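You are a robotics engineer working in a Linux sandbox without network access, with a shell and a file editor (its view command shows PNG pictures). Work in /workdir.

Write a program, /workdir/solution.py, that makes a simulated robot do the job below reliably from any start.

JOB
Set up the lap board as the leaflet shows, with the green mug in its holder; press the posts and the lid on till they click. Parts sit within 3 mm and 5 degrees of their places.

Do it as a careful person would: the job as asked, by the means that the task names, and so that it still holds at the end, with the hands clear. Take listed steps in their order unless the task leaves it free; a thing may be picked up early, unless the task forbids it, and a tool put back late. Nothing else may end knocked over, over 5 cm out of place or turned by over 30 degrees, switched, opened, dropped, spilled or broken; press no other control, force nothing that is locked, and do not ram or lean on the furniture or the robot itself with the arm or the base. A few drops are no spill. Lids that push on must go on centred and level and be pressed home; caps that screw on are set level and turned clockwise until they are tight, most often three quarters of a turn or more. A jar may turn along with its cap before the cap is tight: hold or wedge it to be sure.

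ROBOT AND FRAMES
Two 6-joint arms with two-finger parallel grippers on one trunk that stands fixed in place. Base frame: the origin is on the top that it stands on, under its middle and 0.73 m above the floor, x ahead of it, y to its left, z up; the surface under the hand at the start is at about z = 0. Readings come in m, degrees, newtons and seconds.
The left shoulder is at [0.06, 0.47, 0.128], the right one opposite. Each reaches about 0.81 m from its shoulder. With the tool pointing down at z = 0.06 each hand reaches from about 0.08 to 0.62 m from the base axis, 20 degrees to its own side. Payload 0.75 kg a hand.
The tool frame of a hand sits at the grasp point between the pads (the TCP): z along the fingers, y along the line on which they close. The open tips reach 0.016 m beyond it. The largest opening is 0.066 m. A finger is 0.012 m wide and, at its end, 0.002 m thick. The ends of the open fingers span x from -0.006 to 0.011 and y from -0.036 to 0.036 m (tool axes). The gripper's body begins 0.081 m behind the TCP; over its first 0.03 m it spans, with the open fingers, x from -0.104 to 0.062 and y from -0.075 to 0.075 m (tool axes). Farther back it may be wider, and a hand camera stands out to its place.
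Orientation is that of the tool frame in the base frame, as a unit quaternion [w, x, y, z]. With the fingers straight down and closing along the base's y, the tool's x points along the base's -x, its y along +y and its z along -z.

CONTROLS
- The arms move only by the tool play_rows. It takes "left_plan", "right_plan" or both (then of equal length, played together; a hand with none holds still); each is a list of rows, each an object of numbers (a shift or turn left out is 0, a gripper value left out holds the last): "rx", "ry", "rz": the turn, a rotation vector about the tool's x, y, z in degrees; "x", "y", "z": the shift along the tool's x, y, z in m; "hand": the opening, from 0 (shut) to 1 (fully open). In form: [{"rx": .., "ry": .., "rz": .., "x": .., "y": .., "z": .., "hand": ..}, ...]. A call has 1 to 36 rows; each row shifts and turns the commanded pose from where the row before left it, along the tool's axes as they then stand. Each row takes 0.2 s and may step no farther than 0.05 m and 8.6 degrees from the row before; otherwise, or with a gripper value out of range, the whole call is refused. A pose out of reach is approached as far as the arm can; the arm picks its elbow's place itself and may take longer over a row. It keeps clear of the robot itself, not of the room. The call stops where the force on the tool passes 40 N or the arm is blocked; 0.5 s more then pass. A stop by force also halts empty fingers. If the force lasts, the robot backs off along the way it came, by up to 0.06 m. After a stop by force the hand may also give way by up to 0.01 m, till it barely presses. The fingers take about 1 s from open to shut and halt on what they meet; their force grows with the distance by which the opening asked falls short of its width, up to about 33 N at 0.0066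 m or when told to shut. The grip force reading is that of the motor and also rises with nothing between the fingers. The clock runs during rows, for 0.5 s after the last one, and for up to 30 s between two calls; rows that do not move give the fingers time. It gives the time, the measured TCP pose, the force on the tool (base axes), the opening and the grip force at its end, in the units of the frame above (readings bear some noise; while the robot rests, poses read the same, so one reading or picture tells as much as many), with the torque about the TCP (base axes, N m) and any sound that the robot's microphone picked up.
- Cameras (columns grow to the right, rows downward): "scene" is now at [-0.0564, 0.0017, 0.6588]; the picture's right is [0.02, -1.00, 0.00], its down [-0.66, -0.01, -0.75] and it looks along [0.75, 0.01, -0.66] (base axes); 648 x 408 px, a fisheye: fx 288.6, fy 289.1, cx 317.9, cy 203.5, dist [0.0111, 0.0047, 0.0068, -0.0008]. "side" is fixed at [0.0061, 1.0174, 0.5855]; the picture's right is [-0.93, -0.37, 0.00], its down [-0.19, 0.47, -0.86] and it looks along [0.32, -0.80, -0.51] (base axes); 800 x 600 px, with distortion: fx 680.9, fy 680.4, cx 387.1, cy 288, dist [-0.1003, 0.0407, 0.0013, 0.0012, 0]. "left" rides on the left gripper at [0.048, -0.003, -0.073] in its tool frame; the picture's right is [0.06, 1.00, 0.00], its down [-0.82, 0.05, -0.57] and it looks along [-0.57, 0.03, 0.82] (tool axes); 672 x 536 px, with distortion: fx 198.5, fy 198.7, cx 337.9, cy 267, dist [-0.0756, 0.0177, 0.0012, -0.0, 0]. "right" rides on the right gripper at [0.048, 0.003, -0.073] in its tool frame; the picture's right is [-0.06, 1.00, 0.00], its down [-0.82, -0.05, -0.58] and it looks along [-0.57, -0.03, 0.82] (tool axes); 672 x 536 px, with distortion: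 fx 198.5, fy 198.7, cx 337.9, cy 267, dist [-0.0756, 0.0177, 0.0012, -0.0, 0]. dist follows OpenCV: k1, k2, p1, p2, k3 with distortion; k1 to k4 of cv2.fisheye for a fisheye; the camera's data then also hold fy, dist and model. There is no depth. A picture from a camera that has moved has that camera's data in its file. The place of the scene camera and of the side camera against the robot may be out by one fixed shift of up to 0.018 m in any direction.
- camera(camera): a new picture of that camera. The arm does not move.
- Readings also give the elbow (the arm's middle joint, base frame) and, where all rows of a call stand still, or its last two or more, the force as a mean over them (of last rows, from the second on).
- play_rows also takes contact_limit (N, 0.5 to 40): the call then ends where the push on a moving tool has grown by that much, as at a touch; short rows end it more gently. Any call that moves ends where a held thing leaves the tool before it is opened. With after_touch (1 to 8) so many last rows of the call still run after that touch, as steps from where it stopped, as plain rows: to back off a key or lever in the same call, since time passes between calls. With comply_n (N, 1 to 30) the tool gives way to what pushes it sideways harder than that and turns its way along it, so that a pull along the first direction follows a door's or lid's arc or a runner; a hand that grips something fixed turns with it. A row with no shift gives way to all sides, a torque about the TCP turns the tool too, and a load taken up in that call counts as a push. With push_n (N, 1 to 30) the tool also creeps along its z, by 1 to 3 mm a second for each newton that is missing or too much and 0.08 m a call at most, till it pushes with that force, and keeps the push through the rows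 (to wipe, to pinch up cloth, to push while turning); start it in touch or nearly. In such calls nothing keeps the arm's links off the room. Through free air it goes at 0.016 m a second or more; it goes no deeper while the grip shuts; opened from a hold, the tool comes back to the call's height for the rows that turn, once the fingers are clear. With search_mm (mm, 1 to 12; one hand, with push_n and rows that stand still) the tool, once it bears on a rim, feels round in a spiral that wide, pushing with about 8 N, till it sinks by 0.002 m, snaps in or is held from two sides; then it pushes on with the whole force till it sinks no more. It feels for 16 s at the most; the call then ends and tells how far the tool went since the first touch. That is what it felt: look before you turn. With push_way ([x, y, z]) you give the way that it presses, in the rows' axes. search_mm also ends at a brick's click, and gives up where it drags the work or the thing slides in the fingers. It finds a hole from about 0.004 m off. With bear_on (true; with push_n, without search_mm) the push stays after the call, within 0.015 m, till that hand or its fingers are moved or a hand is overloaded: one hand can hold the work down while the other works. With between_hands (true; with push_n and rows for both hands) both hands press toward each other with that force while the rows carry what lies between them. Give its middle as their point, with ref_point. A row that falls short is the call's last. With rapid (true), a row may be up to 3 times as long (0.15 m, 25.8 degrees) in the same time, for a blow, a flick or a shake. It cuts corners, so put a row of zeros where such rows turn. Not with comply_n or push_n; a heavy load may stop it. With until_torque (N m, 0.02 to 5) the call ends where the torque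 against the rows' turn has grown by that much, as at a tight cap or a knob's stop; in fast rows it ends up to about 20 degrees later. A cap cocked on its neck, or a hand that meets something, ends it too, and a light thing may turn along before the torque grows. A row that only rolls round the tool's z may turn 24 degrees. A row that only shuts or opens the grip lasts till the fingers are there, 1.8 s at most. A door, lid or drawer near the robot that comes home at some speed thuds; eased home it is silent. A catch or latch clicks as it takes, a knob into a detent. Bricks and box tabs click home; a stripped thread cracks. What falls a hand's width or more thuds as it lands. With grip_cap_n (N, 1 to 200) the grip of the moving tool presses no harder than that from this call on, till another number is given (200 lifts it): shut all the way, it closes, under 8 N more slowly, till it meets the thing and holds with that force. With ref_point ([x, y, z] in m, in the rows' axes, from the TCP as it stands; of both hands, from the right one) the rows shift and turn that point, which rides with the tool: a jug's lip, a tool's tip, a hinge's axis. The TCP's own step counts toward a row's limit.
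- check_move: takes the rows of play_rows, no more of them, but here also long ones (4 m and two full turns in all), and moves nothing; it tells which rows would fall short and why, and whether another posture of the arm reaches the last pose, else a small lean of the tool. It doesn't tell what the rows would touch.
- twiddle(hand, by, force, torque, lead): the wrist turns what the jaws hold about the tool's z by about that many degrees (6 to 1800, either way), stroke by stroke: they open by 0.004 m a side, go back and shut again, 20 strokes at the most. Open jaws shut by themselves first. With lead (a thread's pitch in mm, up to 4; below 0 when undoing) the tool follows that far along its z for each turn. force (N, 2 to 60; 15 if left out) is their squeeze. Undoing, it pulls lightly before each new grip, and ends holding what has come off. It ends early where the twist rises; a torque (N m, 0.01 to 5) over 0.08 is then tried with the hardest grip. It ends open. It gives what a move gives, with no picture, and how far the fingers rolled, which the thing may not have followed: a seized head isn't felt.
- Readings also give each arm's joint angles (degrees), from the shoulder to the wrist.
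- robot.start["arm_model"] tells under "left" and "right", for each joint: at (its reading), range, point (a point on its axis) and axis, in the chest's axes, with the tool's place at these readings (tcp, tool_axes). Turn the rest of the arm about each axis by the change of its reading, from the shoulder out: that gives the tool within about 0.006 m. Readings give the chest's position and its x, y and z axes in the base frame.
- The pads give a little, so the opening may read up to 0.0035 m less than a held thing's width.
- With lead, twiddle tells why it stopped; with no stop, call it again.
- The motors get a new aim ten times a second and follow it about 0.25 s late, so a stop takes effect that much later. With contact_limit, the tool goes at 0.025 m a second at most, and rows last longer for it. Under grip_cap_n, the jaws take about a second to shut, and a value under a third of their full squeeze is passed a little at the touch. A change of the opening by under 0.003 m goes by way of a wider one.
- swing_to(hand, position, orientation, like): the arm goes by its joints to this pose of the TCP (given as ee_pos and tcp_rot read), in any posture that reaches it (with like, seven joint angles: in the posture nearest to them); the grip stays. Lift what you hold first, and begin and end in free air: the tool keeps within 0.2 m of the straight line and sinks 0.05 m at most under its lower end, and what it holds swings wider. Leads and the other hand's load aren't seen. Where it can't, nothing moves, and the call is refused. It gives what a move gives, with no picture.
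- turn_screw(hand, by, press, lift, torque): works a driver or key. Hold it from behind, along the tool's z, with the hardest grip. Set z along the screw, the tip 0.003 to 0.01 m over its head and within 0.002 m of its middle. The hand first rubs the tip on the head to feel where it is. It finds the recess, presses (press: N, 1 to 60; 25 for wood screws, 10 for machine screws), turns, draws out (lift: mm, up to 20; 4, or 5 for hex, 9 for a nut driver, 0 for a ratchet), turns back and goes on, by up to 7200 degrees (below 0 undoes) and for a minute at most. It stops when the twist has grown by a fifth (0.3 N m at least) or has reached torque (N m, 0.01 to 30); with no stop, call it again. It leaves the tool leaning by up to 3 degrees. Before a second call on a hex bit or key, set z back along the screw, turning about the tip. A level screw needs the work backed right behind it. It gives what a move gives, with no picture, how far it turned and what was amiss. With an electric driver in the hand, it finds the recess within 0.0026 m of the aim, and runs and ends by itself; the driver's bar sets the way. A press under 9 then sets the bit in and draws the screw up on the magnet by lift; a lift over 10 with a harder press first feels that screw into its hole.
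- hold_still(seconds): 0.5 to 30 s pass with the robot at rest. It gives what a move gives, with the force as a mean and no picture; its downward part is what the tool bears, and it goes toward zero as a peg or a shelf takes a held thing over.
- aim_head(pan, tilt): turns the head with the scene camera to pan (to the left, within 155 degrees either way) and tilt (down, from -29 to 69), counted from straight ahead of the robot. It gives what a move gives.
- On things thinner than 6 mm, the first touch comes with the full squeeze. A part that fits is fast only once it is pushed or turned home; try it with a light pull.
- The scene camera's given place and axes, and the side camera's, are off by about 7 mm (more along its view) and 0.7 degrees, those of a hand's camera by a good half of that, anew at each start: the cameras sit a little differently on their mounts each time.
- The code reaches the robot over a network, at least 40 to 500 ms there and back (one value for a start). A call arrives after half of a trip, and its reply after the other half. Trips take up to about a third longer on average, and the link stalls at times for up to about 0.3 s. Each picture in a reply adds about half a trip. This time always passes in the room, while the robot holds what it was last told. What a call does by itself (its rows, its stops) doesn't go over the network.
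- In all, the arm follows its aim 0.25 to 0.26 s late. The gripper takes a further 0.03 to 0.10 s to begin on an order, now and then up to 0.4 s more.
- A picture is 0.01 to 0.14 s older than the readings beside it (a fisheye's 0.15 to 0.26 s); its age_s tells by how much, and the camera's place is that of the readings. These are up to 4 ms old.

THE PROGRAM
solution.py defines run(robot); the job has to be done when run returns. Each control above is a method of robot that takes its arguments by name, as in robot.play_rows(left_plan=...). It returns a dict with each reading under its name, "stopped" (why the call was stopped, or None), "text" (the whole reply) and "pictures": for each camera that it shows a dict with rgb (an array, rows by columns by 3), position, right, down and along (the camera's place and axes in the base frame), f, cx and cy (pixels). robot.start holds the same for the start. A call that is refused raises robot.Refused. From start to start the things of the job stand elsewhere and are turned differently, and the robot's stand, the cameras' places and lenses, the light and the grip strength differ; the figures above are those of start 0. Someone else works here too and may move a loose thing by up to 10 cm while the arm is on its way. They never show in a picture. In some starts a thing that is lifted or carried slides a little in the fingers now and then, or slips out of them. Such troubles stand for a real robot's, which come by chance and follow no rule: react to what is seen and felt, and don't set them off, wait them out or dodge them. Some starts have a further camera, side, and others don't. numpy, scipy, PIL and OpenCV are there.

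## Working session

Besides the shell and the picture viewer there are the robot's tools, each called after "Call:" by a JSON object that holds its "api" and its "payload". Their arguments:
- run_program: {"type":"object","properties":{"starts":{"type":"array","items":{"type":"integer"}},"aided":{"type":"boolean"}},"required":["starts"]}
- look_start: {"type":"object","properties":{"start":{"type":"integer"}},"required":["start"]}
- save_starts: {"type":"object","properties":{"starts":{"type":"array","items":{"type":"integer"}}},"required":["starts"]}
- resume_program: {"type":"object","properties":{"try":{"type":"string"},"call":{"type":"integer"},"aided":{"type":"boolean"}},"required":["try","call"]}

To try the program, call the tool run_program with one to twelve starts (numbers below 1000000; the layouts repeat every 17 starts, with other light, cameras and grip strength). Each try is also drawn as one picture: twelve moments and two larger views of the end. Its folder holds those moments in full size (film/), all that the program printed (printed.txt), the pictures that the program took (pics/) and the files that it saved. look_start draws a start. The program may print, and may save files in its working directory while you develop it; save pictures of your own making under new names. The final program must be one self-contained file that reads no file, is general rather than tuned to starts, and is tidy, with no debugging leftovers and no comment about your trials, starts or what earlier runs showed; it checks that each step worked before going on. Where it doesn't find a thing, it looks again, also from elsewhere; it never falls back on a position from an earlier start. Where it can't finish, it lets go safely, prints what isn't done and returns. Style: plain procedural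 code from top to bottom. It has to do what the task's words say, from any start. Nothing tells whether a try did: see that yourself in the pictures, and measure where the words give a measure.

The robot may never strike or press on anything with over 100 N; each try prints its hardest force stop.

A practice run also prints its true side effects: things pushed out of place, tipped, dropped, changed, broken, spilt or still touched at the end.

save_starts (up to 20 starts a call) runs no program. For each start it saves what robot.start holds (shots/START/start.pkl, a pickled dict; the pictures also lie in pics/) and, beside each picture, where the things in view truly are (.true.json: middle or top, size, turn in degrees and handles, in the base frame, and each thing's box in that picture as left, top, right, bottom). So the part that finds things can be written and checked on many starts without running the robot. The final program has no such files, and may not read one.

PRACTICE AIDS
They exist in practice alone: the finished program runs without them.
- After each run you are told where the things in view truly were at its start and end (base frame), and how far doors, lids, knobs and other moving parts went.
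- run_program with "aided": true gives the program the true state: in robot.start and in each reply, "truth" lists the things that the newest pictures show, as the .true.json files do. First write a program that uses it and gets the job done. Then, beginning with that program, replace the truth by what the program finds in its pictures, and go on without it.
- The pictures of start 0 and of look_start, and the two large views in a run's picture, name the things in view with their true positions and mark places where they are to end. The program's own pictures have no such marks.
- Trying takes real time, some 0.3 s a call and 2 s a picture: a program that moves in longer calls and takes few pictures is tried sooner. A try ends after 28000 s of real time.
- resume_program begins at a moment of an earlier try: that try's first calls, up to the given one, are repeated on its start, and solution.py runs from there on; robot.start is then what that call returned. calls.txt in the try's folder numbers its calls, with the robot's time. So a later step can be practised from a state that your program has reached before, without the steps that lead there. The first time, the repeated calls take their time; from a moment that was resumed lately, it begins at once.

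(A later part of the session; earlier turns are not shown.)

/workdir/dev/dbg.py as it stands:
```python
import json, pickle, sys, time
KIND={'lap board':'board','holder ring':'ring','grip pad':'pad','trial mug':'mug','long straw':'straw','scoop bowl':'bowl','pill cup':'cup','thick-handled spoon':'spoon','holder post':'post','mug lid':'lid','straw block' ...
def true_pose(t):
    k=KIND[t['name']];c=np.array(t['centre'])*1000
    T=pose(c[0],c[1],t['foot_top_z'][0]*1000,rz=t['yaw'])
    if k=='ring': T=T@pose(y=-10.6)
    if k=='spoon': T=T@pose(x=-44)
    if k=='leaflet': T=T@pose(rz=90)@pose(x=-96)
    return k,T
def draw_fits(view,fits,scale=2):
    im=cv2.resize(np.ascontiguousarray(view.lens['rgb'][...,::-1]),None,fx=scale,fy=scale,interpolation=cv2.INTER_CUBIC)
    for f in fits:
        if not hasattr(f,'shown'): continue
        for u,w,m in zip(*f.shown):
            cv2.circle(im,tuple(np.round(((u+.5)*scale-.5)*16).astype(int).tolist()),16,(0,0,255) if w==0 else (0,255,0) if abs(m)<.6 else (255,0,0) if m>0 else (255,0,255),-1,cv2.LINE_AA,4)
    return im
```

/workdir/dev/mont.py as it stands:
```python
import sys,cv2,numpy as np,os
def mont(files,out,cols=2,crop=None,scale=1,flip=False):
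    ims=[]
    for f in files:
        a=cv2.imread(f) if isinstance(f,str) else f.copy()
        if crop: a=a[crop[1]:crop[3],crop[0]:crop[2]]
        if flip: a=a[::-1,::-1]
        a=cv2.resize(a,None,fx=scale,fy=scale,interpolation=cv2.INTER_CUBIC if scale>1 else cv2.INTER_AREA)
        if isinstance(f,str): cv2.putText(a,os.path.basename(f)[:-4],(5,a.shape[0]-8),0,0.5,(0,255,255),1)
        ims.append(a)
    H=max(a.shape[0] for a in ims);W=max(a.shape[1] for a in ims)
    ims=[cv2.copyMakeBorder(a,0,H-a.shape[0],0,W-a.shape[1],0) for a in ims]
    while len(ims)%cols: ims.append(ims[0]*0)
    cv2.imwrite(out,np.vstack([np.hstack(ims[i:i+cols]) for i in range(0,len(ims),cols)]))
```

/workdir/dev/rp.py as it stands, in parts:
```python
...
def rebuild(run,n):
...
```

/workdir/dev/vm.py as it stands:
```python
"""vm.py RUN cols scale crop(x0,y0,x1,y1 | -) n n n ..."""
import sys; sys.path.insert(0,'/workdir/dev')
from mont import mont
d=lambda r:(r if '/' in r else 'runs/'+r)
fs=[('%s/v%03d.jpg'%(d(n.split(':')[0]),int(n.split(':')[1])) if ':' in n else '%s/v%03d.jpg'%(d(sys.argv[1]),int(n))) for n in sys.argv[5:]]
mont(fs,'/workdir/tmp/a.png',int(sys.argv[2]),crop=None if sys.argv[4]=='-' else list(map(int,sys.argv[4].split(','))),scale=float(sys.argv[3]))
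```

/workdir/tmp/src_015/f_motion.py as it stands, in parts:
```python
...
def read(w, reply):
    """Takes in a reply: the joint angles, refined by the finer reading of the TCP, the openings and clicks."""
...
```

```bash
cd /workdir && python - <<'EOF'
import cv2,numpy as np
ns=['191','199','203','206','211','228','233','252','276']
ims=[]
for n in ns:
    im=cv2.imread(f'runs/015_start103/pics/{n}_left.png')[90:370,190:490]
    im=cv2.resize(im,None,fx=1.6,fy=1.6,interpolation=cv2.INTER_CUBIC); cv2.putText(im,n,(5,20),0,.7,(0,0,255),2); ims.append(im)
cv2.imwrite('tmp/a.png',np.vstack([np.hstack(ims[i:i+3]) for i in (0,3,6)]))
EOF
cat runs/015_start103/pics/211_left.json; sed -n 278,345p runs/016_start103/log.txt | cut -c1-200
```

```text
{"position": [0.2858, -0.0624, 0.1705], "right": [-0.069, -0.9974, -0.0215], "down": [-0.9841, 0.0645, 0.1657], "along": [-0.1639, 0.0326, -0.986], "f": 198.5, "cx": 337.9, "cy": 267.0, "fy": 198.7, "dist": [-0.0756, 0.0177, 0.0012, -0.0, 0], "model": "radial", "age_s": 0.056}[123 207]    plan left post cost 3.9 tilt 25 [ 0.  0. 38.]
[124 214]     move l 26 at [190.5 319.3 106.2] miss [ 2.8  0.5 -1.8] [ 0.65  0.44 -0.03 -0.06 -0.38  0.54] F [0.2 0.5 2.3] open 43.7
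[126 215] LOOK left v126
[126 215]   fit bowl share 0.00 n 0 moved [0. 0. 0. 0. 0. 0.] ERR [-0.1 -2.2 -0.2] yaw 0.0 tilt 0.0/0 z [0.0, 0.046]
[126 215]   fit post share 1.00 n 48 moved [-1.8 -1.6  0.1 -0.  -0.   0.4] ERR [ 0.9 -2.2 -0.4] yaw 0.0 tilt 0.0/0 z [0.0, 0.079]
[126 215]   fit post share 0.96 n 94 moved [-1.6 -1.5  0.8 -0.  -0.   0.6] ERR [ 1.2 -2.7  0.3] yaw 0.0 tilt 0.0/0 z [0.0, 0.079]
[127 217]     move l 3 at [187.  317.   91.4] miss [ 0.8 -0.4  0.4] [ 0.3  -0.07 -0.01 -0.25 -0.1   0.12] F [ 0.8 -1.   2. ] open 43.7
[127 217]    settle 0 miss [ 0.8 -0.4  0.4] [-0.3 -0.   0.3] bias [-0.09  0.23  0.04  0.2  -0.11 -0.16]
[128 219]     move l 6 at [186.4 316.5  37.4] miss [ 0.2 -0.8 -0.6] [-0.19 -0.03  0.08 -0.02 -0.37 -0.11] F [ 0.4 -0.6  2. ] open 43.7
[130 220] LOOK left v130
[130 220]   fit post share 0.90 n 132 moved [ 0.1  0.3  1.2 -0.   0.1 -0.2] ERR [ 1.3 -2.3  0.7] yaw 0.0 tilt 0.1/0 z [0.0, 0.079]
[131 221]     move l 2 at [186.9 315.5  39.6] miss [ 0.6 -2.   1.8] [-0.26 -0.08 -0.39 -0.12  0.29 -0.04] F [-1.3  0.8 -1.7] open 43.7
[132 222]     move l 2 at [186.1 316.1  38.5] miss [-0.3 -1.3  0.4] [-0.26 -0.   -0.09 -0.13 -0.01 -0.05] F [ 0.3 -1.1  1. ] open 43.7
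[133 224]     move l 2 at [185.2 318.1  38.8] miss [-1.1  0.7  0.5] [-0.03  0.02 -0.02  0.07  0.4   0.17] F [-0.1 -0.2 -1.8] open 43.7
[134 225]     move l 2 at [185.8 317.9  38.5] miss [-0.5  0.3  0.2] [ 0.01 -0.01  0.01  0.01  0.15  0.11] F [ 1.2 -0.9 -1. ] open 43.7
[134 225]    settle 4 miss [-0.6  0.3  0.5] [ 0.4  0.  -0.4] bias [-0.34  0.2  -0.11  0.14  0.05 -0.12]
[135 226]    fingers (0,) -> 18.6 32.8
[136 229]     move l 10 at [186.2 318.9 108.9] miss [-0.   0.9  0.7] [ 0.18 -0.39  0.15  0.05 -0.   -0.09] F [-0.4 -0.4 -1.3] open 18.6
[138 230] LOOK left v138
[138 230]   fit post share 0.92 n 84 moved [-0.6 -0.3 -0.  -0.1 -0.4  0.1] ERR [ 1.6 -2.2 -0.5] yaw 0.0 tilt 0.2/0 z [0.071, 0.15]
[138 230]   fit post share 0.92 n 83 moved [-0.  -0.4 -1.  -0.1 -1.   0.1] ERR [ 2.3 -2.  -0.1] yaw 0.0 tilt 0.6/0 z [0.071, 0.15]
[138 230] PLACE left board
[139 236]     move l 25 at [ 365.6 -100.4   90. ] miss [0.  0.7 2. ] [ 0.07 -0.33  0.27 -0.13 -0.02  0.  ] F [-1.6  3.8 -0.7] open 18.6
[141 238] LOOK left v141
[141 238]   fit post share 0.98 n 83 moved [ 1.4 -0.1  0.   0.2 -2.  -0.3] ERR [-1.6 -3.3  0.5] yaw 0.0 tilt 2.4/1 z [0.05, 0.129]
[141 238]   fit post share 0.98 n 81 moved [ 1.1 -0.   1.   0.3 -1.8 -0.1] ERR [-1.4 -3.6  0.3] yaw 0.0 tilt 2.2/1 z [0.05, 0.129]
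[141 238]   fit board share 1.00 n 105 moved [-0.7 -0.2 -1.2 -0.1  0.1 -0.4] ERR [ 0.  -3.1 -0.2] yaw -0.3 tilt 0.1/0 z [0.0, 0.028]
[142 239]     move l 2 at [365.9 -99.8  78.7] miss [0.8 1.3 1. ] [ 0.05 -0.54  0.89  0.24 -0.55 -0.25] F [-2.1  5.9 -0.2] open 18.6
[143 240]     move l 2 at [ 365.4 -100.4   77.2] miss [0.3 0.8 0.9] [ 0.07 -0.04 -0.13 -0.08  0.31  0.11] F [-1.5  5.1 -1. ] open 18.6
[143 240]    settle 2 miss [0.1 1.3 1. ] [-0.5 -0.2  0. ] bias [-0.21 -0.26  0.31  0.17 -0.05 -0.2 ]
[145 242] LOOK left v145
[145 242]   fit post share 0.97 n 83 moved [0.  0.  0.  0.  0.1 0. ] ERR [-1.2 -2.6  2.5] yaw 0.0 tilt 0.5/1 z [0.036, 0.115]
[145 242]   fit post share 0.97 n 83 moved [-0.   0.   0.   0.   0.1  0. ] ERR [-1.2 -2.6  2.5] yaw 0.0 tilt 0.5/1 z [0.036, 0.115]
[145 242]   fit board share 0.96 n 134 moved [0.2 0.  0.3 0.  0.  0.1] ERR [ 0.  -3.2  1.3] yaw -0.2 tilt 0.0/0 z [0.0, 0.028]
[146 243]     move l 2 at [ 365.4 -102.    74.6] miss [-0.1 -0.3  1.1] [ 0.04  0.17 -0.56 -0.23  0.44  0.09] F [-4.4  6.3 -0.7] open 18.6
[146 243]    settle 1 miss [-0.3 -0.2  1.5] [-0.3  0.1 -0.1] bias [-0.2  -0.2   0.11  0.08  0.11 -0.17]
[146 243] SEAT left
[147 245] TEXT play_rows None heard: snap
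[147 245]     move l 4 at [ 365.7 -101.6   59.3] miss [0.1 0.4 2.2] [ 0.1  -0.24  0.07 -0.29  0.09  0.28] F [-2.1  2.5  9.5] open 18.6
[148 246]     press 3 2 miss [-0.1  0.4  2. ] [-0.1  0.2 -0.1] F [-1.5  0.6  8.4] open 18.6 clicked True
[149 247]     press 3 3 miss [-0.3  0.2  0. ] [ 0.1  0.1 -0. ] F [-0.6  1.3  2.8] open 18.6 clicked True
[150 248]     press 0 1 miss [-0.  -0.1 -0. ] [ 0.  0. -0.] F [-1.3  2.1 -1.6] open 18.6 clicked True
[150 248] RELEASE left
[151 249]    fingers (30,) -> 29.4 0.1
[152 252]     move l 9 at [ 365.9 -102.4  118.4] miss [ 0.1  0.1 -0.4] [ 0.   -0.59  1.27  0.01 -0.88  0.56] F [-2.4  6.4 -0.7] open 29.4
[152 252] PARK left
[153 257]     move l 22 at [264. 473. 364.] miss [-1.9  0.3  4.7] [ 0.27 -0.04 -0.98 -0.21  0.76  0.37] F [ 1.  -1.1  1.8] open 29.4
[153 257] PARK right
[153 257] SURVEY
[155 258] LOOK scene v155
[155 258]   fit leaflet share 0.92 n 199 moved [-0.4  0.   5.   0.4  0.5 -0. ] 
[155 258]   fit board share 0.93 n 205 moved [ 0.7  0.6 -0.8 -0.   0.2  0.4] ERR [ 0.8 -2.6  0.2] yaw 0.2 tilt 0.2/0 z [0.0, 0.028]
[155 258]   fit block share 1.00 n 51 moved [ 0.5 -0.8  0.6  0.  -0.   2. ] ERR [-3.9 -3.8  0.1] yaw 0.3 tilt 0.0/0 z [0.0, 0.045]
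[155 258]   fit bowl share 0.98 n 82 moved [ 1.7  0.9 -1.3 -0.   0.   0.5] ERR [ 1.6 -1.3 -1.5] yaw 0.0 tilt 0.0/0 z [0.0, 0.046]
[155 258]   fit mug share 0.96 n 83 moved [ 3.6 -3.2  0.  -0.   0.   1.6] ERR [-3.7 -3.  -0.5] yaw 0.0 tilt 0.0/0 z [0.0, 0.125]
[155 258]   fit ring share 0.95 n 123 moved [-0.1 -0.1  1.3  0.  -0.  -0. ] ERR [ 2.5 -0.5  1.3] yaw -0.3 tilt 0.0/0 z [0.0, 0.016]
[155 258]   fit pad share 1.00 n 13 moved [-1.5  0.3 -0.2 -0.  -0.   0.2] ERR [-2.6 -2.9 -0.7] yaw 0.0 tilt 0.0/0 z [0.018, 0.029]
[155 258]   fit cup share 1.00 n 32 moved [ 0.3  0.1 -1.1  0.  -0.   0.4] ERR [ 3.4 -1.3 -1.1] yaw 0.0 tilt 0.0/0 z [0.0, 0.038]
[155 258]   fit straw share 0.86 n 58 moved [ 2.2  0.2  0.1  0.4 -0.5 -0.2] ERR [-3.  -3.5  0.1] yaw 0.0 tilt 0.6/0 z [0.005, 0.195]
[155 258]   fit lid share 1.00 n 82 moved [-0.1  0.1  0.2  0.   0.   0.8] ERR [-2.9 -3.5 -0.3] yaw 0.0 tilt 0.0/0 z [0.0, 0.031]
[155 258]   fit spoon share 1.00 n 34 moved [ 0.1  0.  -0.5 -0.   0.   0.2] ERR [ 0.4 -5.1 -1.4] yaw 0.8 tilt 0.0/0 z [0.0, 0.025]
[155 258]   fit post share 0.94 n 25 moved [ 0.4 -0.9 -0.2  0.  -0.  -0.3] ERR [-0.6 -4.4 -0.7] yaw 0.0 tilt 0.0/0 z [0.018, 0.097]
[155 258]   fit post share 1.00 n 24 moved [ 1.  -0.3 -0.   0.  -0.   0.2] ERR [ 0.1 -4.4 -0.5] yaw 0.0 tilt 0.0/0 z [0.018, 0.097]
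[155 258]   fit post share 0.99 n 25 moved [-0.1  1.8 -0.1  0.  -0.  -0.4] ERR [ 0.8 -0.4 -0.6] yaw 0.0 tilt 0.0/0 z [0.0, 0.079]
[155 258] PICK left post
[155 258] APPROACH left post
[156 261]    fingers (44,) -> 43.5 0.1
[156 261]    plan left post cost 4.0 tilt -10 [ 0.  0. 38.]
```

View /workdir/tmp/a.png

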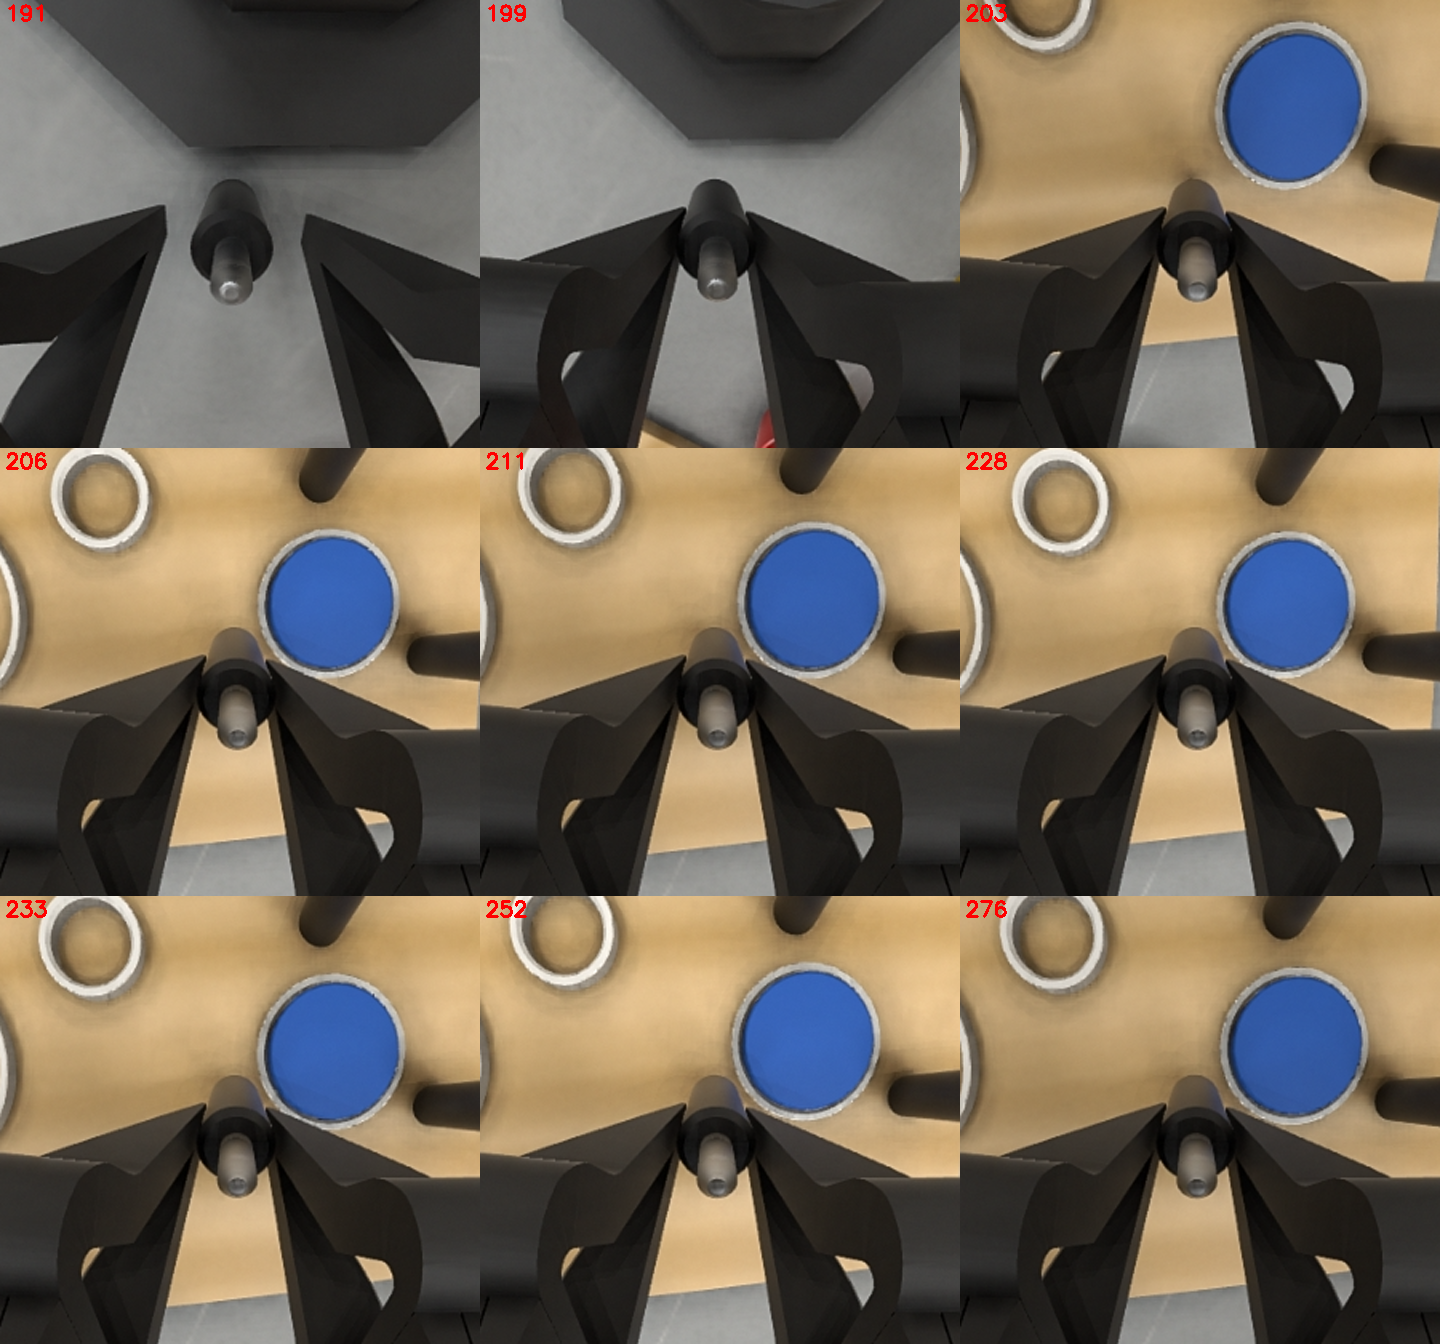

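```bash
cd /workdir && sed -n 345,500p runs/016_start103/log.txt | grep -v "move l 2\|press" | cut -c1-180
```

```text
[156 261]    plan left post cost 4.0 tilt -10 [ 0.  0. 38.]
[157 264]     move l 9 at [128.8 357.7 107.3] miss [-0.2 -3.1 -0.7] [-0.67  0.38 -0.12 -0.06 -0.58 -1.16] F [ 1.5 -0.1  0.8] open 43.5
[159 265] LOOK left v159
[159 265]   fit post share 0.99 n 66 moved [1.3 0.2 0.6 0.1 0.  1.4] ERR [ 2.2 -2.   0.1] yaw 0.0 tilt 0.1/0 z [0.0, 0.079]
[160 266]     move l 3 at [129.1 359.7  89.5] miss [-1.1 -1.3 -1.5] [-0.56  0.9  -0.14 -0.07 -0.08 -0.64] F [ 0.  -1.   2.6] open 43.5
[160 266]    settle 0 miss [-1.1 -1.3 -1.5] [0.6 0.3 0.1] bias [-0.53  0.03  0.03 -0.03 -0.17 -0.42]
[161 268]     move l 6 at [131.3 360.7  37. ] miss [ 1.1 -0.3 -1. ] [ 0.25  0.9  -0.32  0.05 -0.03  0.02] F [-1.  -0.8  1.1] open 43.5
[163 270] LOOK left v163
[163 270]   fit post share 0.97 n 112 moved [-0.   0.1  1.7  0.1  0.  -0. ] ERR [ 2.2 -1.9  1.2] yaw 0.0 tilt 0.1/0 z [0.0, 0.079]
[164 271]    settle 1 miss [0.1 0.6 1.1] [-0.1 -0.1 -0. ] bias [-0.42  0.14 -0.07  0.   -0.06 -0.38]
[165 273]    fingers (0,) -> 18.3 33.0
[166 276]     move l 10 at [129.6 361.1 110.3] miss [ 0.3 -0.   0.9] [ 0.15 -0.49  0.04 -0.03 -0.08  0.19] F [-0.8 -0.3 -1.6] open 18.3
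[168 277] LOOK left v168
[168 277]   fit post share 0.95 n 58 moved [ 0.1  0.5 -0.  -0.3  0.2  0.1] ERR [ 1.9 -2.3 -0.1] yaw 0.0 tilt 0.4/1 z [0.071, 0.151]
[168 277]   fit post share 0.95 n 57 moved [ 0.3  0.4 -0.3 -0.3  0.1 -0. ] ERR [ 1.9 -2.1  0.3] yaw 0.0 tilt 0.5/1 z [0.071, 0.151]
[168 277] PLACE left board
[171 285] LOOK left v171
[171 285]   fit post share 0.42 n 57 moved [-0.1  0.  -0.   0.   0.1  0. ] ERR [-0.7 -3.   0.1] yaw 0.0 tilt 0.4/0 z [0.05, 0.13]
[171 285]   fit post share 0.42 n 57 moved [ 0.   0.  -0.2  0.  -0.1  0. ] ERR [-0.7 -3.   0.3] yaw 0.0 tilt 0.2/0 z [0.05, 0.13]
[171 285]   fit post share 0.42 n 54 moved [-3.6  0.1 -1.6  0.1 -7.8  0.1] ERR [-4.2 -2.7 -2.9] yaw 0.0 tilt 7.6/0 z [0.05, 0.13]
[171 285]   fit post share 0.69 n 62 moved [-4.4  0.  -3.4  0.1 -1.3 -0.1] ERR [-4.8 -2.7 -1.3] yaw 0.0 tilt 13.2/0 z [0.05, 0.13]
[171 285]   fit post share 0.20 n 86 moved [ 4.5  0.5 -4.3 -3.4 26.3  0.8] ERR [ 5.2 -4.3  1.6] yaw 0.0 tilt 38.6/0 z [0.05, 0.13]
[171 285]   fit post share 0.58 n 54 moved [-9.1  0.5 -5.1 -1.6 -6.  -1.4] ERR [-9.9 -2.8 -0.4] yaw 0.0 tilt 33.9/0 z [0.05, 0.13]
[171 285]   fit post share 0.21 n 91 moved [ 3.9  0.6 -2.4 -3.2 13.7  1.5] ERR [ 4.1 -4.2 -0.9] yaw 0.0 tilt 41.9/0 z [0.05, 0.13]
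[171 285]   fit board share 0.98 n 299 moved [-0.1 -0.  -1.3 -0.1 -0.   0. ] ERR [-0.1 -3.3 -0.4] yaw -0.2 tilt 0.1/0 z [0.0, 0.028]
[172 288]     move l 5 at [281.8 -59.1  92.4] miss [2.1 0.4 1. ] [ 0.25  0.31 -0.8  -0.17  0.64  0.03] F [ 0.3 -1.   0.7] open 18.3
[174 289] LOOK left v174
[174 289]   fit post share 0.59 n 64 moved [ 0.1  0.1 -0.  -0.3  0.4  0. ] ERR [-4.  -3.1 -1.5] yaw 0.0 tilt 0.3/13 z [0.049, 0.132]
[174 289]   fit post share 0.67 n 61 moved [ 0.4  0.  -0.   0.   1.5  0. ] ERR [-3.8 -3.  -1.4] yaw 0.0 tilt 1.3/13 z [0.049, 0.132]
[174 289]   fit post share 0.67 n 62 moved [ 0.4 -0.  -4.   0.1  2.3 -0. ] ERR [-3.5 -3.  -1.3] yaw 0.0 tilt 2.2/13 z [0.049, 0.132]
[174 289]   fit post share 0.62 n 57 moved [-4.7  0.4 -3.5 -1.7 -8.8 -1.2] ERR [-9.3 -3.1 -2.3] yaw 0.0 tilt 21.1/13 z [0.049, 0.132]
[174 289]   fit post share 0.56 n 64 moved [  1.1   0.1  -4.1  -0.6 -11.4  -0.1] ERR [-3.9 -3.2 -1.2] yaw 0.0 tilt 0.7/13 z [0.049, 0.132]
[174 289]   fit post share 0.60 n 58 moved [-5.6  0.4 -4.  -1.4  7.4 -1.6] ERR [-9.3 -3.1 -1.7] yaw 0.0 tilt 20.8/13 z [0.049, 0.132]
[174 289]   fit post share 0.33 n 82 moved [ 3.9  0.4 -3.7 -2.9 13.3  0.5] ERR [ 2.7 -4.3 -2. ] yaw 0.0 tilt 41.2/13 z [0.049, 0.132]
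[174 289]   fit board share 1.00 n 295 moved [ 0.1  0.1 -0.1 -0.1  0.1 -0. ] ERR [ 0.  -3.2  0.8] yaw -0.2 tilt 0.1/0 z [0.0, 0.028]
[179 295]    settle 5 miss [-0.4  1.  -0.8] [ 0.3  0.2 -0. ] bias [-0.12  0.23 -0.25  0.01  0.29 -0.31]
[181 296] LOOK left v181
[181 296]   fit post share 0.65 n 61 moved [ 0.2 -0.  -0.   0.   0.9 -0. ] ERR [-4.4 -2.4 -0.9] yaw 0.0 tilt 0.8/12 z [0.036, 0.119]
[181 296]   fit post share 0.66 n 61 moved [ 0.3 -0.   0.   0.   1.   0. ] ERR [-4.3 -2.4 -0.9] yaw 0.0 tilt 0.9/12 z [0.036, 0.119]
[181 296]   fit post share 0.67 n 62 moved [-0.3 -0.1 -4.   0.1 -1.5  0.1] ERR [-5.  -2.3 -0.9] yaw 0.0 tilt 1.6/12 z [0.036, 0.119]
[181 296]   fit post share 0.62 n 56 moved [ -4.9   0.3  -3.7  -1.9 -10.4  -1.4] ERR [-10.2  -2.5  -1.6] yaw 0.0 tilt 22.6/12 z [0.036, 0.119]
[181 296]   fit post share 0.67 n 63 moved [  0.6   0.1  -3.9  -0.5 -13.3  -0.2] ERR [-4.9 -2.5 -0.9] yaw 0.0 tilt 1.5/12 z [0.036, 0.119]
[181 296]   fit post share 0.65 n 57 moved [-5.8  0.4 -4.3 -1.4  5.8 -1.8] ERR [-10.1  -2.5  -1. ] yaw 0.0 tilt 22.4/12 z [0.036, 0.119]
[181 296]   fit post share 0.26 n 88 moved [ 5.1  0.5 -5.6 -3.8 21.   1.1] ERR [ 3.3 -4.   1. ] yaw 0.0 tilt 49.0/12 z [0.036, 0.119]
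[181 296]   fit board share 1.00 n 314 moved [-0.4  0.  -0.2 -0.1  0.1 -0. ] ERR [-0.3 -3.2  0.7] yaw -0.2 tilt 0.1/0 z [0.0, 0.028]
[184 301]    settle 3 miss [0.1 0.4 0.2] [-0.1 -0.1 -0. ] bias [-0.11  0.06  0.03  0.13  0.06 -0.28]
[184 301] SEAT left
[185 302]     move l 4 at [282.6 -59.7  64.1] miss [ 3.7 -0.4  4.7] [ 0.24 -0.32 -0.2   0.35 -0.09  0.03] F [ 2.7 -1.5  2.4] open 18.3
[192 310] IS_FAST left
[193 312]     move l 3 at [282.  -55.9  66.7] miss [-1.  -0.1 -3. ] [-0.01  0.35 -0.14 -0.26  0.1   0.33] F [-0.7 -0.6 -2. ] open 18.3
[194 314]     move l 5 at [279.2 -58.5  89. ] miss [ 0.3  0.8 -2.4] [ 0.1   0.45 -0.45 -0.16  0.55  0.26] F [ 0.9 -0.7 -1.4] open 18.3
[195 315]     move l 1 at [279.2 -59.5  90.2] miss [ 0.3 -0.2 -1.2] [ 0.09  0.08  0.05 -0.17 -0.16  0.26] F [ 1.3 -6.6 -0.4] open 18.3
[197 316] LOOK left v197
[197 316]   fit post share 0.43 n 60 moved [-0.1  0.1 -0.  -0.4 -0.8  0.1] ERR [-3.7 -2.3 -0.6] yaw 0.0 tilt 1.0/11 z [0.048, 0.131]
[197 316]   fit post share 0.44 n 62 moved [-0.2  0.1  0.2 -0.3 -0.1 -0.1] ERR [-3.7 -2.3 -0.9] yaw 0.0 tilt 0.4/11 z [0.048, 0.131]
[197 316]   fit post share 0.45 n 62 moved [-0.5  0.1 -3.4 -0.4  0.3 -0.2] ERR [-3.8 -2.3 -1.5] yaw 0.0 tilt 0.5/11 z [0.048, 0.131]
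[197 316]   fit post share 0.58 n 55 moved [ -5.1   0.4  -3.8  -1.9 -11.3  -1.4] ERR [-9.5 -2.3 -1.3] yaw 0.0 tilt 23.6/11 z [0.048, 0.131]
[197 316]   fit post share 0.43 n 59 moved [-0.   0.1 -2.4 -0.3 -9.8 -0.2] ERR [-3.6 -2.4 -2.5] yaw 0.0 tilt 2.0/11 z [0.048, 0.131]
[197 316]   fit post share 0.57 n 55 moved [-6.4  0.5 -3.5 -1.5  4.5 -1.7] ERR [-9.5 -2.3 -1.7] yaw 0.0 tilt 23.8/11 z [0.048, 0.131]
[197 316]   fit post share 0.31 n 83 moved [ 4.6  0.3 -4.8 -1.8 13.7  0.4] ERR [ 3.4 -3.4  0.2] yaw 0.0 tilt 41.5/11 z [0.048, 0.131]
[197 316]   fit board share 1.00 n 308 moved [ 0.   0.4  0.  -0.   0.2 -0. ] ERR [-0.4 -2.8  1. ] yaw -0.2 tilt 0.2/0 z [0.0, 0.028]
[198 319]     move l 8 at [282.4 -59.9  97.8] miss [0.7 0.5 2.3] [ 0.2  -0.4   0.09 -0.43 -0.14  0.05] F [0.2 0.2 1.4] open 18.3
[200 320] LOOK left v200
[200 320]   fit post share 0.66 n 54 moved [ 0.  -0.  -0.  -0.2  0.4 -0.1] ERR [-8.2 -2.4 -4.3] yaw 0.0 tilt 0.6/34 z [0.055, 0.136]
[200 320]   fit post share 0.63 n 55 moved [ 0.3 -0.  -0.6 -0.1  0.6 -0.2] ERR [-8.3 -2.4 -3.7] yaw 0.0 tilt 0.7/34 z [0.055, 0.136]
[200 320]   fit post share 0.66 n 54 moved [ 0.1 -0.1 -4.2 -0.1  0.4 -0.2] ERR [-8.2 -2.4 -4.1] yaw 0.0 tilt 0.7/34 z [0.055, 0.136]
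[200 320]   fit post share 0.68 n 54 moved [-0.8 -0.  -3.9 -0.1 12.4 -0.3] ERR [-8.2 -2.4 -4.2] yaw 0.0 tilt 0.7/34 z [0.055, 0.136]
[200 320]   fit post share 0.65 n 55 moved [  1.1  -0.1  -4.4  -0.1 -11.4  -0.2] ERR [-8.3 -2.4 -3.8] yaw 0.0 tilt 0.7/34 z [0.055, 0.136]
[200 320]   fit post share 0.69 n 56 moved [-2.   0.  -3.1 -0.1 28.2 -0.2] ERR [-8.  -2.4 -4.7] yaw 0.0 tilt 0.6/34 z [0.055, 0.136]
[200 320]   fit post share 0.50 n 62 moved [ 5.5 -0.1 -6.4  0.7 -5.9  0.2] ERR [-3.4 -2.7 -1.5] yaw 0.0 tilt 21.7/34 z [0.055, 0.136]
[200 320]   fit board share 0.99 n 229 moved [ 0.6 -0.2  0.2 -0.1  0.   0. ] ERR [ 0.2 -3.   1.2] yaw -0.2 tilt 0.1/0 z [0.0, 0.028]
[202 323]    settle 2 miss [-1.5  0.9  0.2] [ 0.   0.5 -0.6] bias [ 0.03 -0.04  0.21 -0.13 -0.06 -0.06]
[204 325] LOOK left v204
[204 325]   fit post share 0.63 n 54 moved [ 0.   0.  -0.   0.   0.1  0. ] ERR [-7.7 -2.5 -5.1] yaw 0.0 tilt 0.4/34 z [0.042, 0.122]
[204 325]   fit post share 0.63 n 55 moved [ 0.3 -0.  -0.7  0.1  0.3  0. ] ERR [-8.  -2.5 -4.5] yaw 0.0 tilt 0.1/34 z [0.042, 0.122]
[204 325]   fit post share 0.65 n 55 moved [ 0.2 -0.  -4.4 -0.   0.2 -0. ] ERR [-7.9 -2.5 -4.7] yaw 0.0 tilt 0.3/34 z [0.042, 0.122]
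[204 325]   fit post share 0.67 n 55 moved [-0.7 -0.  -4.1 -0.1 12.1  0. ] ERR [-7.8 -2.5 -4.9] yaw 0.0 tilt 0.3/34 z [0.042, 0.122]
[204 325]   fit post share 0.65 n 59 moved [ 4.4  0.  -6.3  0.8 10.5  0.5] ERR [-2.8 -3.  -2.4] yaw 0.0 tilt 22.1/34 z [0.042, 0.122]
[204 325]   fit post share 0.63 n 54 moved [-1.8 -0.  -3.8  0.1 28.1 -0. ] ERR [-7.8 -2.5 -4.9] yaw 0.0 tilt 0.3/34 z [0.042, 0.122]
[204 325]   fit post share 0.65 n 59 moved [ 5.6  0.  -6.4  0.8 -4.9  0.4] ERR [-2.6 -3.  -2.3] yaw 0.0 tilt 22.6/34 z [0.042, 0.122]
[204 325]   fit board share 0.99 n 241 moved [-0.3  0.  -0.4 -0.  -0.  -0.1] ERR [-0.1 -3.   0.6] yaw -0.2 tilt 0.0/0 z [0.0, 0.028]
[206 328]    settle 2 miss [0.3 0.2 1.5] [-0.3  0.1  0.1] bias [ 0.04 -0.12  0.27 -0.07 -0.03 -0.31]
[206 328] SEAT left
[207 329]     move l 4 at [282.2 -60.7  64.2] miss [ 0.4 -0.1  0.7] [ 0.05  0.08 -0.31 -0.12  0.24  0.  ] F [ 0.6 -1.1  1.2] open 18.3
[214 337] IS_FAST left
[215 339]     move l 4 at [270.9 -55.4  51.1] miss [-0.4 -0.  -1.9] [-0.03  0.28 -0.2  -0.09  0.14  0.21] F [-0.2 -0.3 -2.1] open 18.3
[216 341]     move l 7 at [279.9 -60.9  92.9] miss [-1.9 -0.3 -2.6] [-0.17  0.44 -0.4  -0.21  0.44  0.41] F [-0.4 -1.1 -1.5] open 18.3
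[217 342]     move l 1 at [283.3 -57.4  93.6] miss [-1.3  0.3 -2. ] [-0.12 -0.13  0.6   0.08 -0.4  -0.2 ] F [ 1.3 -5.6 -1.3] open 18.3
[219 343] LOOK left v219
[219 343]   fit post share 0.32 n 62 moved [-3.9 -0.  -0.   0.   5.4  0. ] ERR [-11.4  -2.5  -8.1] yaw 0.0 tilt 5.3/72 z [0.069, 0.119]
[219 343]   fit post share 0.37 n 63 moved [-1.9 -0.2 -4.2  0.   2.6  0. ] ERR [-12.3  -2.4  -4.9] yaw 0.0 tilt 2.5/72 z [0.069, 0.119]
[219 343]   fit post share 0.22 n 85 moved [  5.9   0.4   2.4   0.9 -13.1   1. ] ERR [-1.5 -3.7 -5.7] yaw 0.0 tilt 13.2/72 z [0.069, 0.119]
[219 343]   fit post share 0.22 n 90 moved [ 6.3  0.6  4.8  1.  -4.5  1.4] ERR [ 0.6 -4.1 -6.2] yaw 0.0 tilt 16.7/72 z [0.069, 0.119]
[219 343]   fit post share 0.51 n 52 moved [ 14.   -0.8 -26.    1.1  -8.5   0.8] ERR [-13.3  -2.6  18.4] yaw 0.0 tilt 3.7/72 z [0.069, 0.119]
[219 343]   fit post share 0.27 n 88 moved [ 6.7  0.6  4.2  0.8 10.6  1.6] ERR [ 1.2 -4.3 -4.6] yaw 0.0 tilt 17.5/72 z [0.069, 0.119]
[219 343]   fit post share 0.93 n 82 moved [  2.4  -0.2 -13.6   2.6  42.8  -0.4] ERR [-1.1 -3.3  1.7] yaw 0.0 tilt 70.7/72 z [0.069, 0.119]
[219 343]   fit board share 1.00 n 226 moved [-0.2 -0.  -0.  -0.   0.   0. ] ERR [-0.3 -3.1  0.9] yaw -0.2 tilt 0.1/0 z [0.0, 0.028]
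[222 351] LOOK left v222
[222 351]   fit post share 0.86 n 86 moved [ 0.  -0.  -0.   1.2 -0.3 -1.8] ERR [-0.3 -2.8  1.7] yaw 0.0 tilt 0.8/2 z [0.054, 0.134]
[222 351]   fit post share 0.87 n 85 moved [ 0.2 -0.  -0.3  1.8 -0.6 -1. ] ERR [ 0.  -2.7  1.9] yaw 0.0 tilt 0.8/2 z [0.054, 0.134]
[222 351]   fit board share 0.99 n 179 moved [ 0.1  0.4  0.4 -0.  -0.1  0.1] ERR [-0.3 -2.6  1.4] yaw -0.1 tilt 0.1/0 z [0.0, 0.028]
[226 356]    settle 4 miss [ 0.9  0.1 -1.2] [ 0.7  0.1 -0.6] bias [ 0.05  0.34 -0.2   0.41  0.06  0.08]
[228 357] LOOK left v228
[228 357]   fit post share 0.86 n 86 moved [ 0.   0.  -0.  -0.1  0.   0.1] ERR [ 0.2 -2.3  1.3] yaw 0.0 tilt 0.6/2 z [0.034, 0.114]
[228 357]   fit post share 0.85 n 86 moved [ 0.1  0.  -0.2 -0.1  0.   0. ] ERR [ 0.4 -2.3  1.5] yaw 0.0 tilt 0.6/2 z [0.034, 0.114]
[228 357]   fit board share 0.97 n 178 moved [-0.  -0.2 -0.1 -0.2 -0.1  0.1] ERR [-0.4 -2.9  0.8] yaw -0.0 tilt 0.2/0 z [0.0, 0.028]
[230 360]    settle 2 miss [ 0.2  0.2 -0.3] [ 0.5  0.3 -0.3] bias [ 0.05  0.38 -0.23  0.46  0.07  0.07]
[230 360] SEAT left
[231 361]     move l 4 at [274.3 -60.   60. ] miss [-1.4 -0.   3.6] [-0.08 -0.   -0.63 -0.11  0.78 -0.26] F [ 2.7 -5.2  1.2] open 18.5
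[232 362] TEXT play_rows None heard: snap
[234 364] RELEASE left
[235 366]    fingers (30,) -> 29.7 0.1
[236 368]     move l 9 at [273.3 -58.6 122.4] miss [-0.6  0.2  4.1] [ 0.02 -0.56  0.35 -0.2  -0.09 -0.12] F [-3.1  4.5 -0.7] open 29.7
[236 368] PARK left
[237 374] PARK right
[237 374] SURVEY
[239 375] LOOK scene v239
```

```bash
cd /workdir && export OMP_NUM_THREADS=1 OPENBLAS_NUM_THREADS=1; ls runs | tr '\n' ' '; ls runs/*/calls.pkl | wc -l; df -h /workdir | tail -1; cat > tmp/t31.py <<'EOF'
exec(open('dev/rp.py').read())
for n in (168,171,174):
    w,arm,view,v=rebuild('016_start103',n)
    h,s,val=cv2.split(cv2.cvtColor(view.image,cv2.COLOR_RGB2HSV))
    print(n); print(val[196:228:3,318:356:3].round().astype(int)); print((s[196:228:3,318:356:3]*100).round().astype(int))
EOF
python tmp/t31.py; python dev/vm.py 016_start103 3 1.2 230,130,450,330 168 171 174 474 481 485
```

```text
002_start4 003_start4 004_start4 005_start0 005_start12 005_start4 006_start0 006_start17 006_start34 007_start0 007_start4 007_start9 008_start0 008_start1 008_start12 008_start13 008_start2 008_start5 009_start1 010_start10 010_start18 010_start19 010_start22 010_start3 010_start6 010_start7 010_start8 011_start11 011_start14 011_start15 011_start16 011_start21 011_start26 011_start29 011_start30 011_start39 011_start51 012_start35 012_start36 012_start37 012_start51 013_start35 013_start40 013_start41 013_start43 013_start51 014_start35 014_start40 014_start43 014_start44 014_start45 015_start102 015_start103 015_start104 015_start105 015_start106 015_start107 015_start108 015_start109 015_start110 015_start111 016_start103 016_start109 016_start111 44
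/dev/vda        252G  6.7G   75G   9% /
168
[[144 142 139 138 139 139 139 138 139 139 139 138 141]
 [143 144 142 142 138 140 138 143 143 142 143 143 142]
 [142 142 142 143 142 145 137 144 145 142 144 142 142]
 [141 141 143 147  59  47  41  38  37 110 144 142 144]
 [145 141 146  68  58  49  40  38  39  44 103 145 143]
 [144 144  81  64  55  46  39  37  39  43  50 145 143]
 [143 144  72  60  51  43  38  36  38  43  49  93 148]
 [144 117  68  57  50  41  35  35  35  41  47  55 144]
 [ 44  78  64  54  46  41  35  33  35  37  44  55 141]
 [ 22  63  59  52  46  41  37  34  35  36  41  53  82]
 [ 55  57  50  46  45  44  38  35  33  31  33  48  56]]
[[1 1 1 1 2 1 1 0 1 1 1 1 2]
 [1 1 1 1 1 1 1 1 2 1 1 1 1]
 [1 0 1 1 0 1 2 2 1 2 1 1 1]
 [1 1 1 2 3 2 0 3 3 1 1 1 2]
 [1 1 1 2 2 2 3 3 3 2 0 1 1]
 [1 1 2 1 2 4 3 3 5 2 2 1 1]
 [0 1 2 1 2 2 2 3 3 2 4 1 2]
 [1 1 2 0 2 2 3 3 2 5 2 3 1]
 [2 2 3 2 0 2 3 1 3 3 5 5 1]
 [7 2 3 2 0 0 2 3 1 3 3 5 0]
 [2 3 2 2 2 4 2 5 1 1 4 4 1]]
171
[[153 149 146 145 146 145 150 154 153 152 154 149 145]
 [152 151 146 140 139 137 137 143 145 144 152 152 151]
 [155 150 145 143 140 133 138 140 143 144 149 150 154]
 [157 154 149 145  98  90  93  94  97 135 151 149 151]
 [164 162 159  96  91  90  91  93  94  91 134 161 161]
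 [174 175 108  95  89  89  88  89  89  87  90 170 172]
 [181 176  99  91  85  87  87  87  86  84  84 130 180]
 [179 148  95  87  84  85  85  84  81  80  80  91 180]
 [ 64  98  87  83  81  83  82  79  78  77  75  82 173]
 [ 40  77  77  76  70  60  53  54  62  74  76  79 127]
 [ 70  72  51  39  39  38  37  39  39  38  38  78  80]]
[[45 44 45 45 43 43 41 42 41 41 40 39 39]
 [45 45 44 45 43 42 43 42 41 41 39 38 38]
 [43 44 43 42 40 40 37 37 37 39 38 37 37]
 [42 43 42 37 43 39 35 32 29 30 36 36 36]
 [40 40 36 41 38 36 35 29 24 17 26 35 35]
 [37 36 41 37 36 33 32 30 23 16 11 27 33]
 [34 32 39 35 35 32 32 30 26 14  7 21 31]
 [34 33 37 36 34 32 32 30 25 16  7 14 30]
 [60 42 37 35 33 31 30 29 26 17  7  7 25]
 [52 43 37 32 26 26 26 24 20 12  8  7 17]
 [30 38 31 17 14 12 15 12 12 10 10  5  5]]
174
[[193 194 194 196 195 198 194 190 191 172 154 179 111]
 [187 189 191 190 191 190 187 188 184 167 152 174 106]
 [183 182 182 186 188 189 185 184 179 164 146 185 103]
 [175 171 175 174 124 109 107 107 104 145 140 183 132]
 [167 168 168 116 108 107 103 103  99  96 120 167 159]
 [165 164 128 111 104 101 100  97  96  89  86 118 167]
 [164 156 115 105 101  99  96  92  89  80  86  93 194]
 [164 145 109 102  96  92  90  87  82  74  78  85 132]
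 [ 60 115  99  99  94  92  90  85  80  73  73  86 131]
 [ 36  89  88  91  80  67  62  58  64  69  69  80 112]
 [ 84  83  56  43  45  46  46  44  42  42  40  73  73]]
[[39 40 39 39 38 38 37 37 37 38 33  3  3]
 [41 40 40 39 39 39 39 38 38 38 34  3  2]
 [41 41 40 39 37 36 35 34 36 37 35  4  2]
 [42 42 40 36 38 34 33 32 32 30 37  7  0]
 [44 43 38 31 29 32 31 27 21 14 26 14  0]
 [45 43 36 29 30 31 31 27 20  9  5 25  2]
 [44 41 34 31 31 30 30 26 20  8 14 12  5]
 [44 39 34 33 30 29 28 26 20  8 15 13 22]
 [66 38 33 30 27 27 29 26 24 12 12 17 28]
 [54 35 29 23 23 20 21 21 20 11 10 15 15]
 [23 30 23 17 10 12  8  8 13 11  7  8 11]]
```

View /workdir/tmp/a.png

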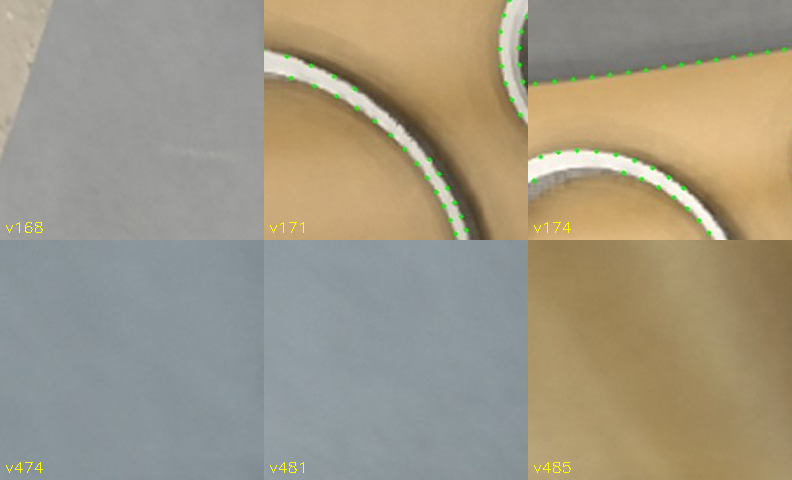

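```bash
cd /workdir && python dev/vm.py 016_start103 3 0.7 380,130,980,800 168 171 174 474 481 485
```

```text
(no output)
```

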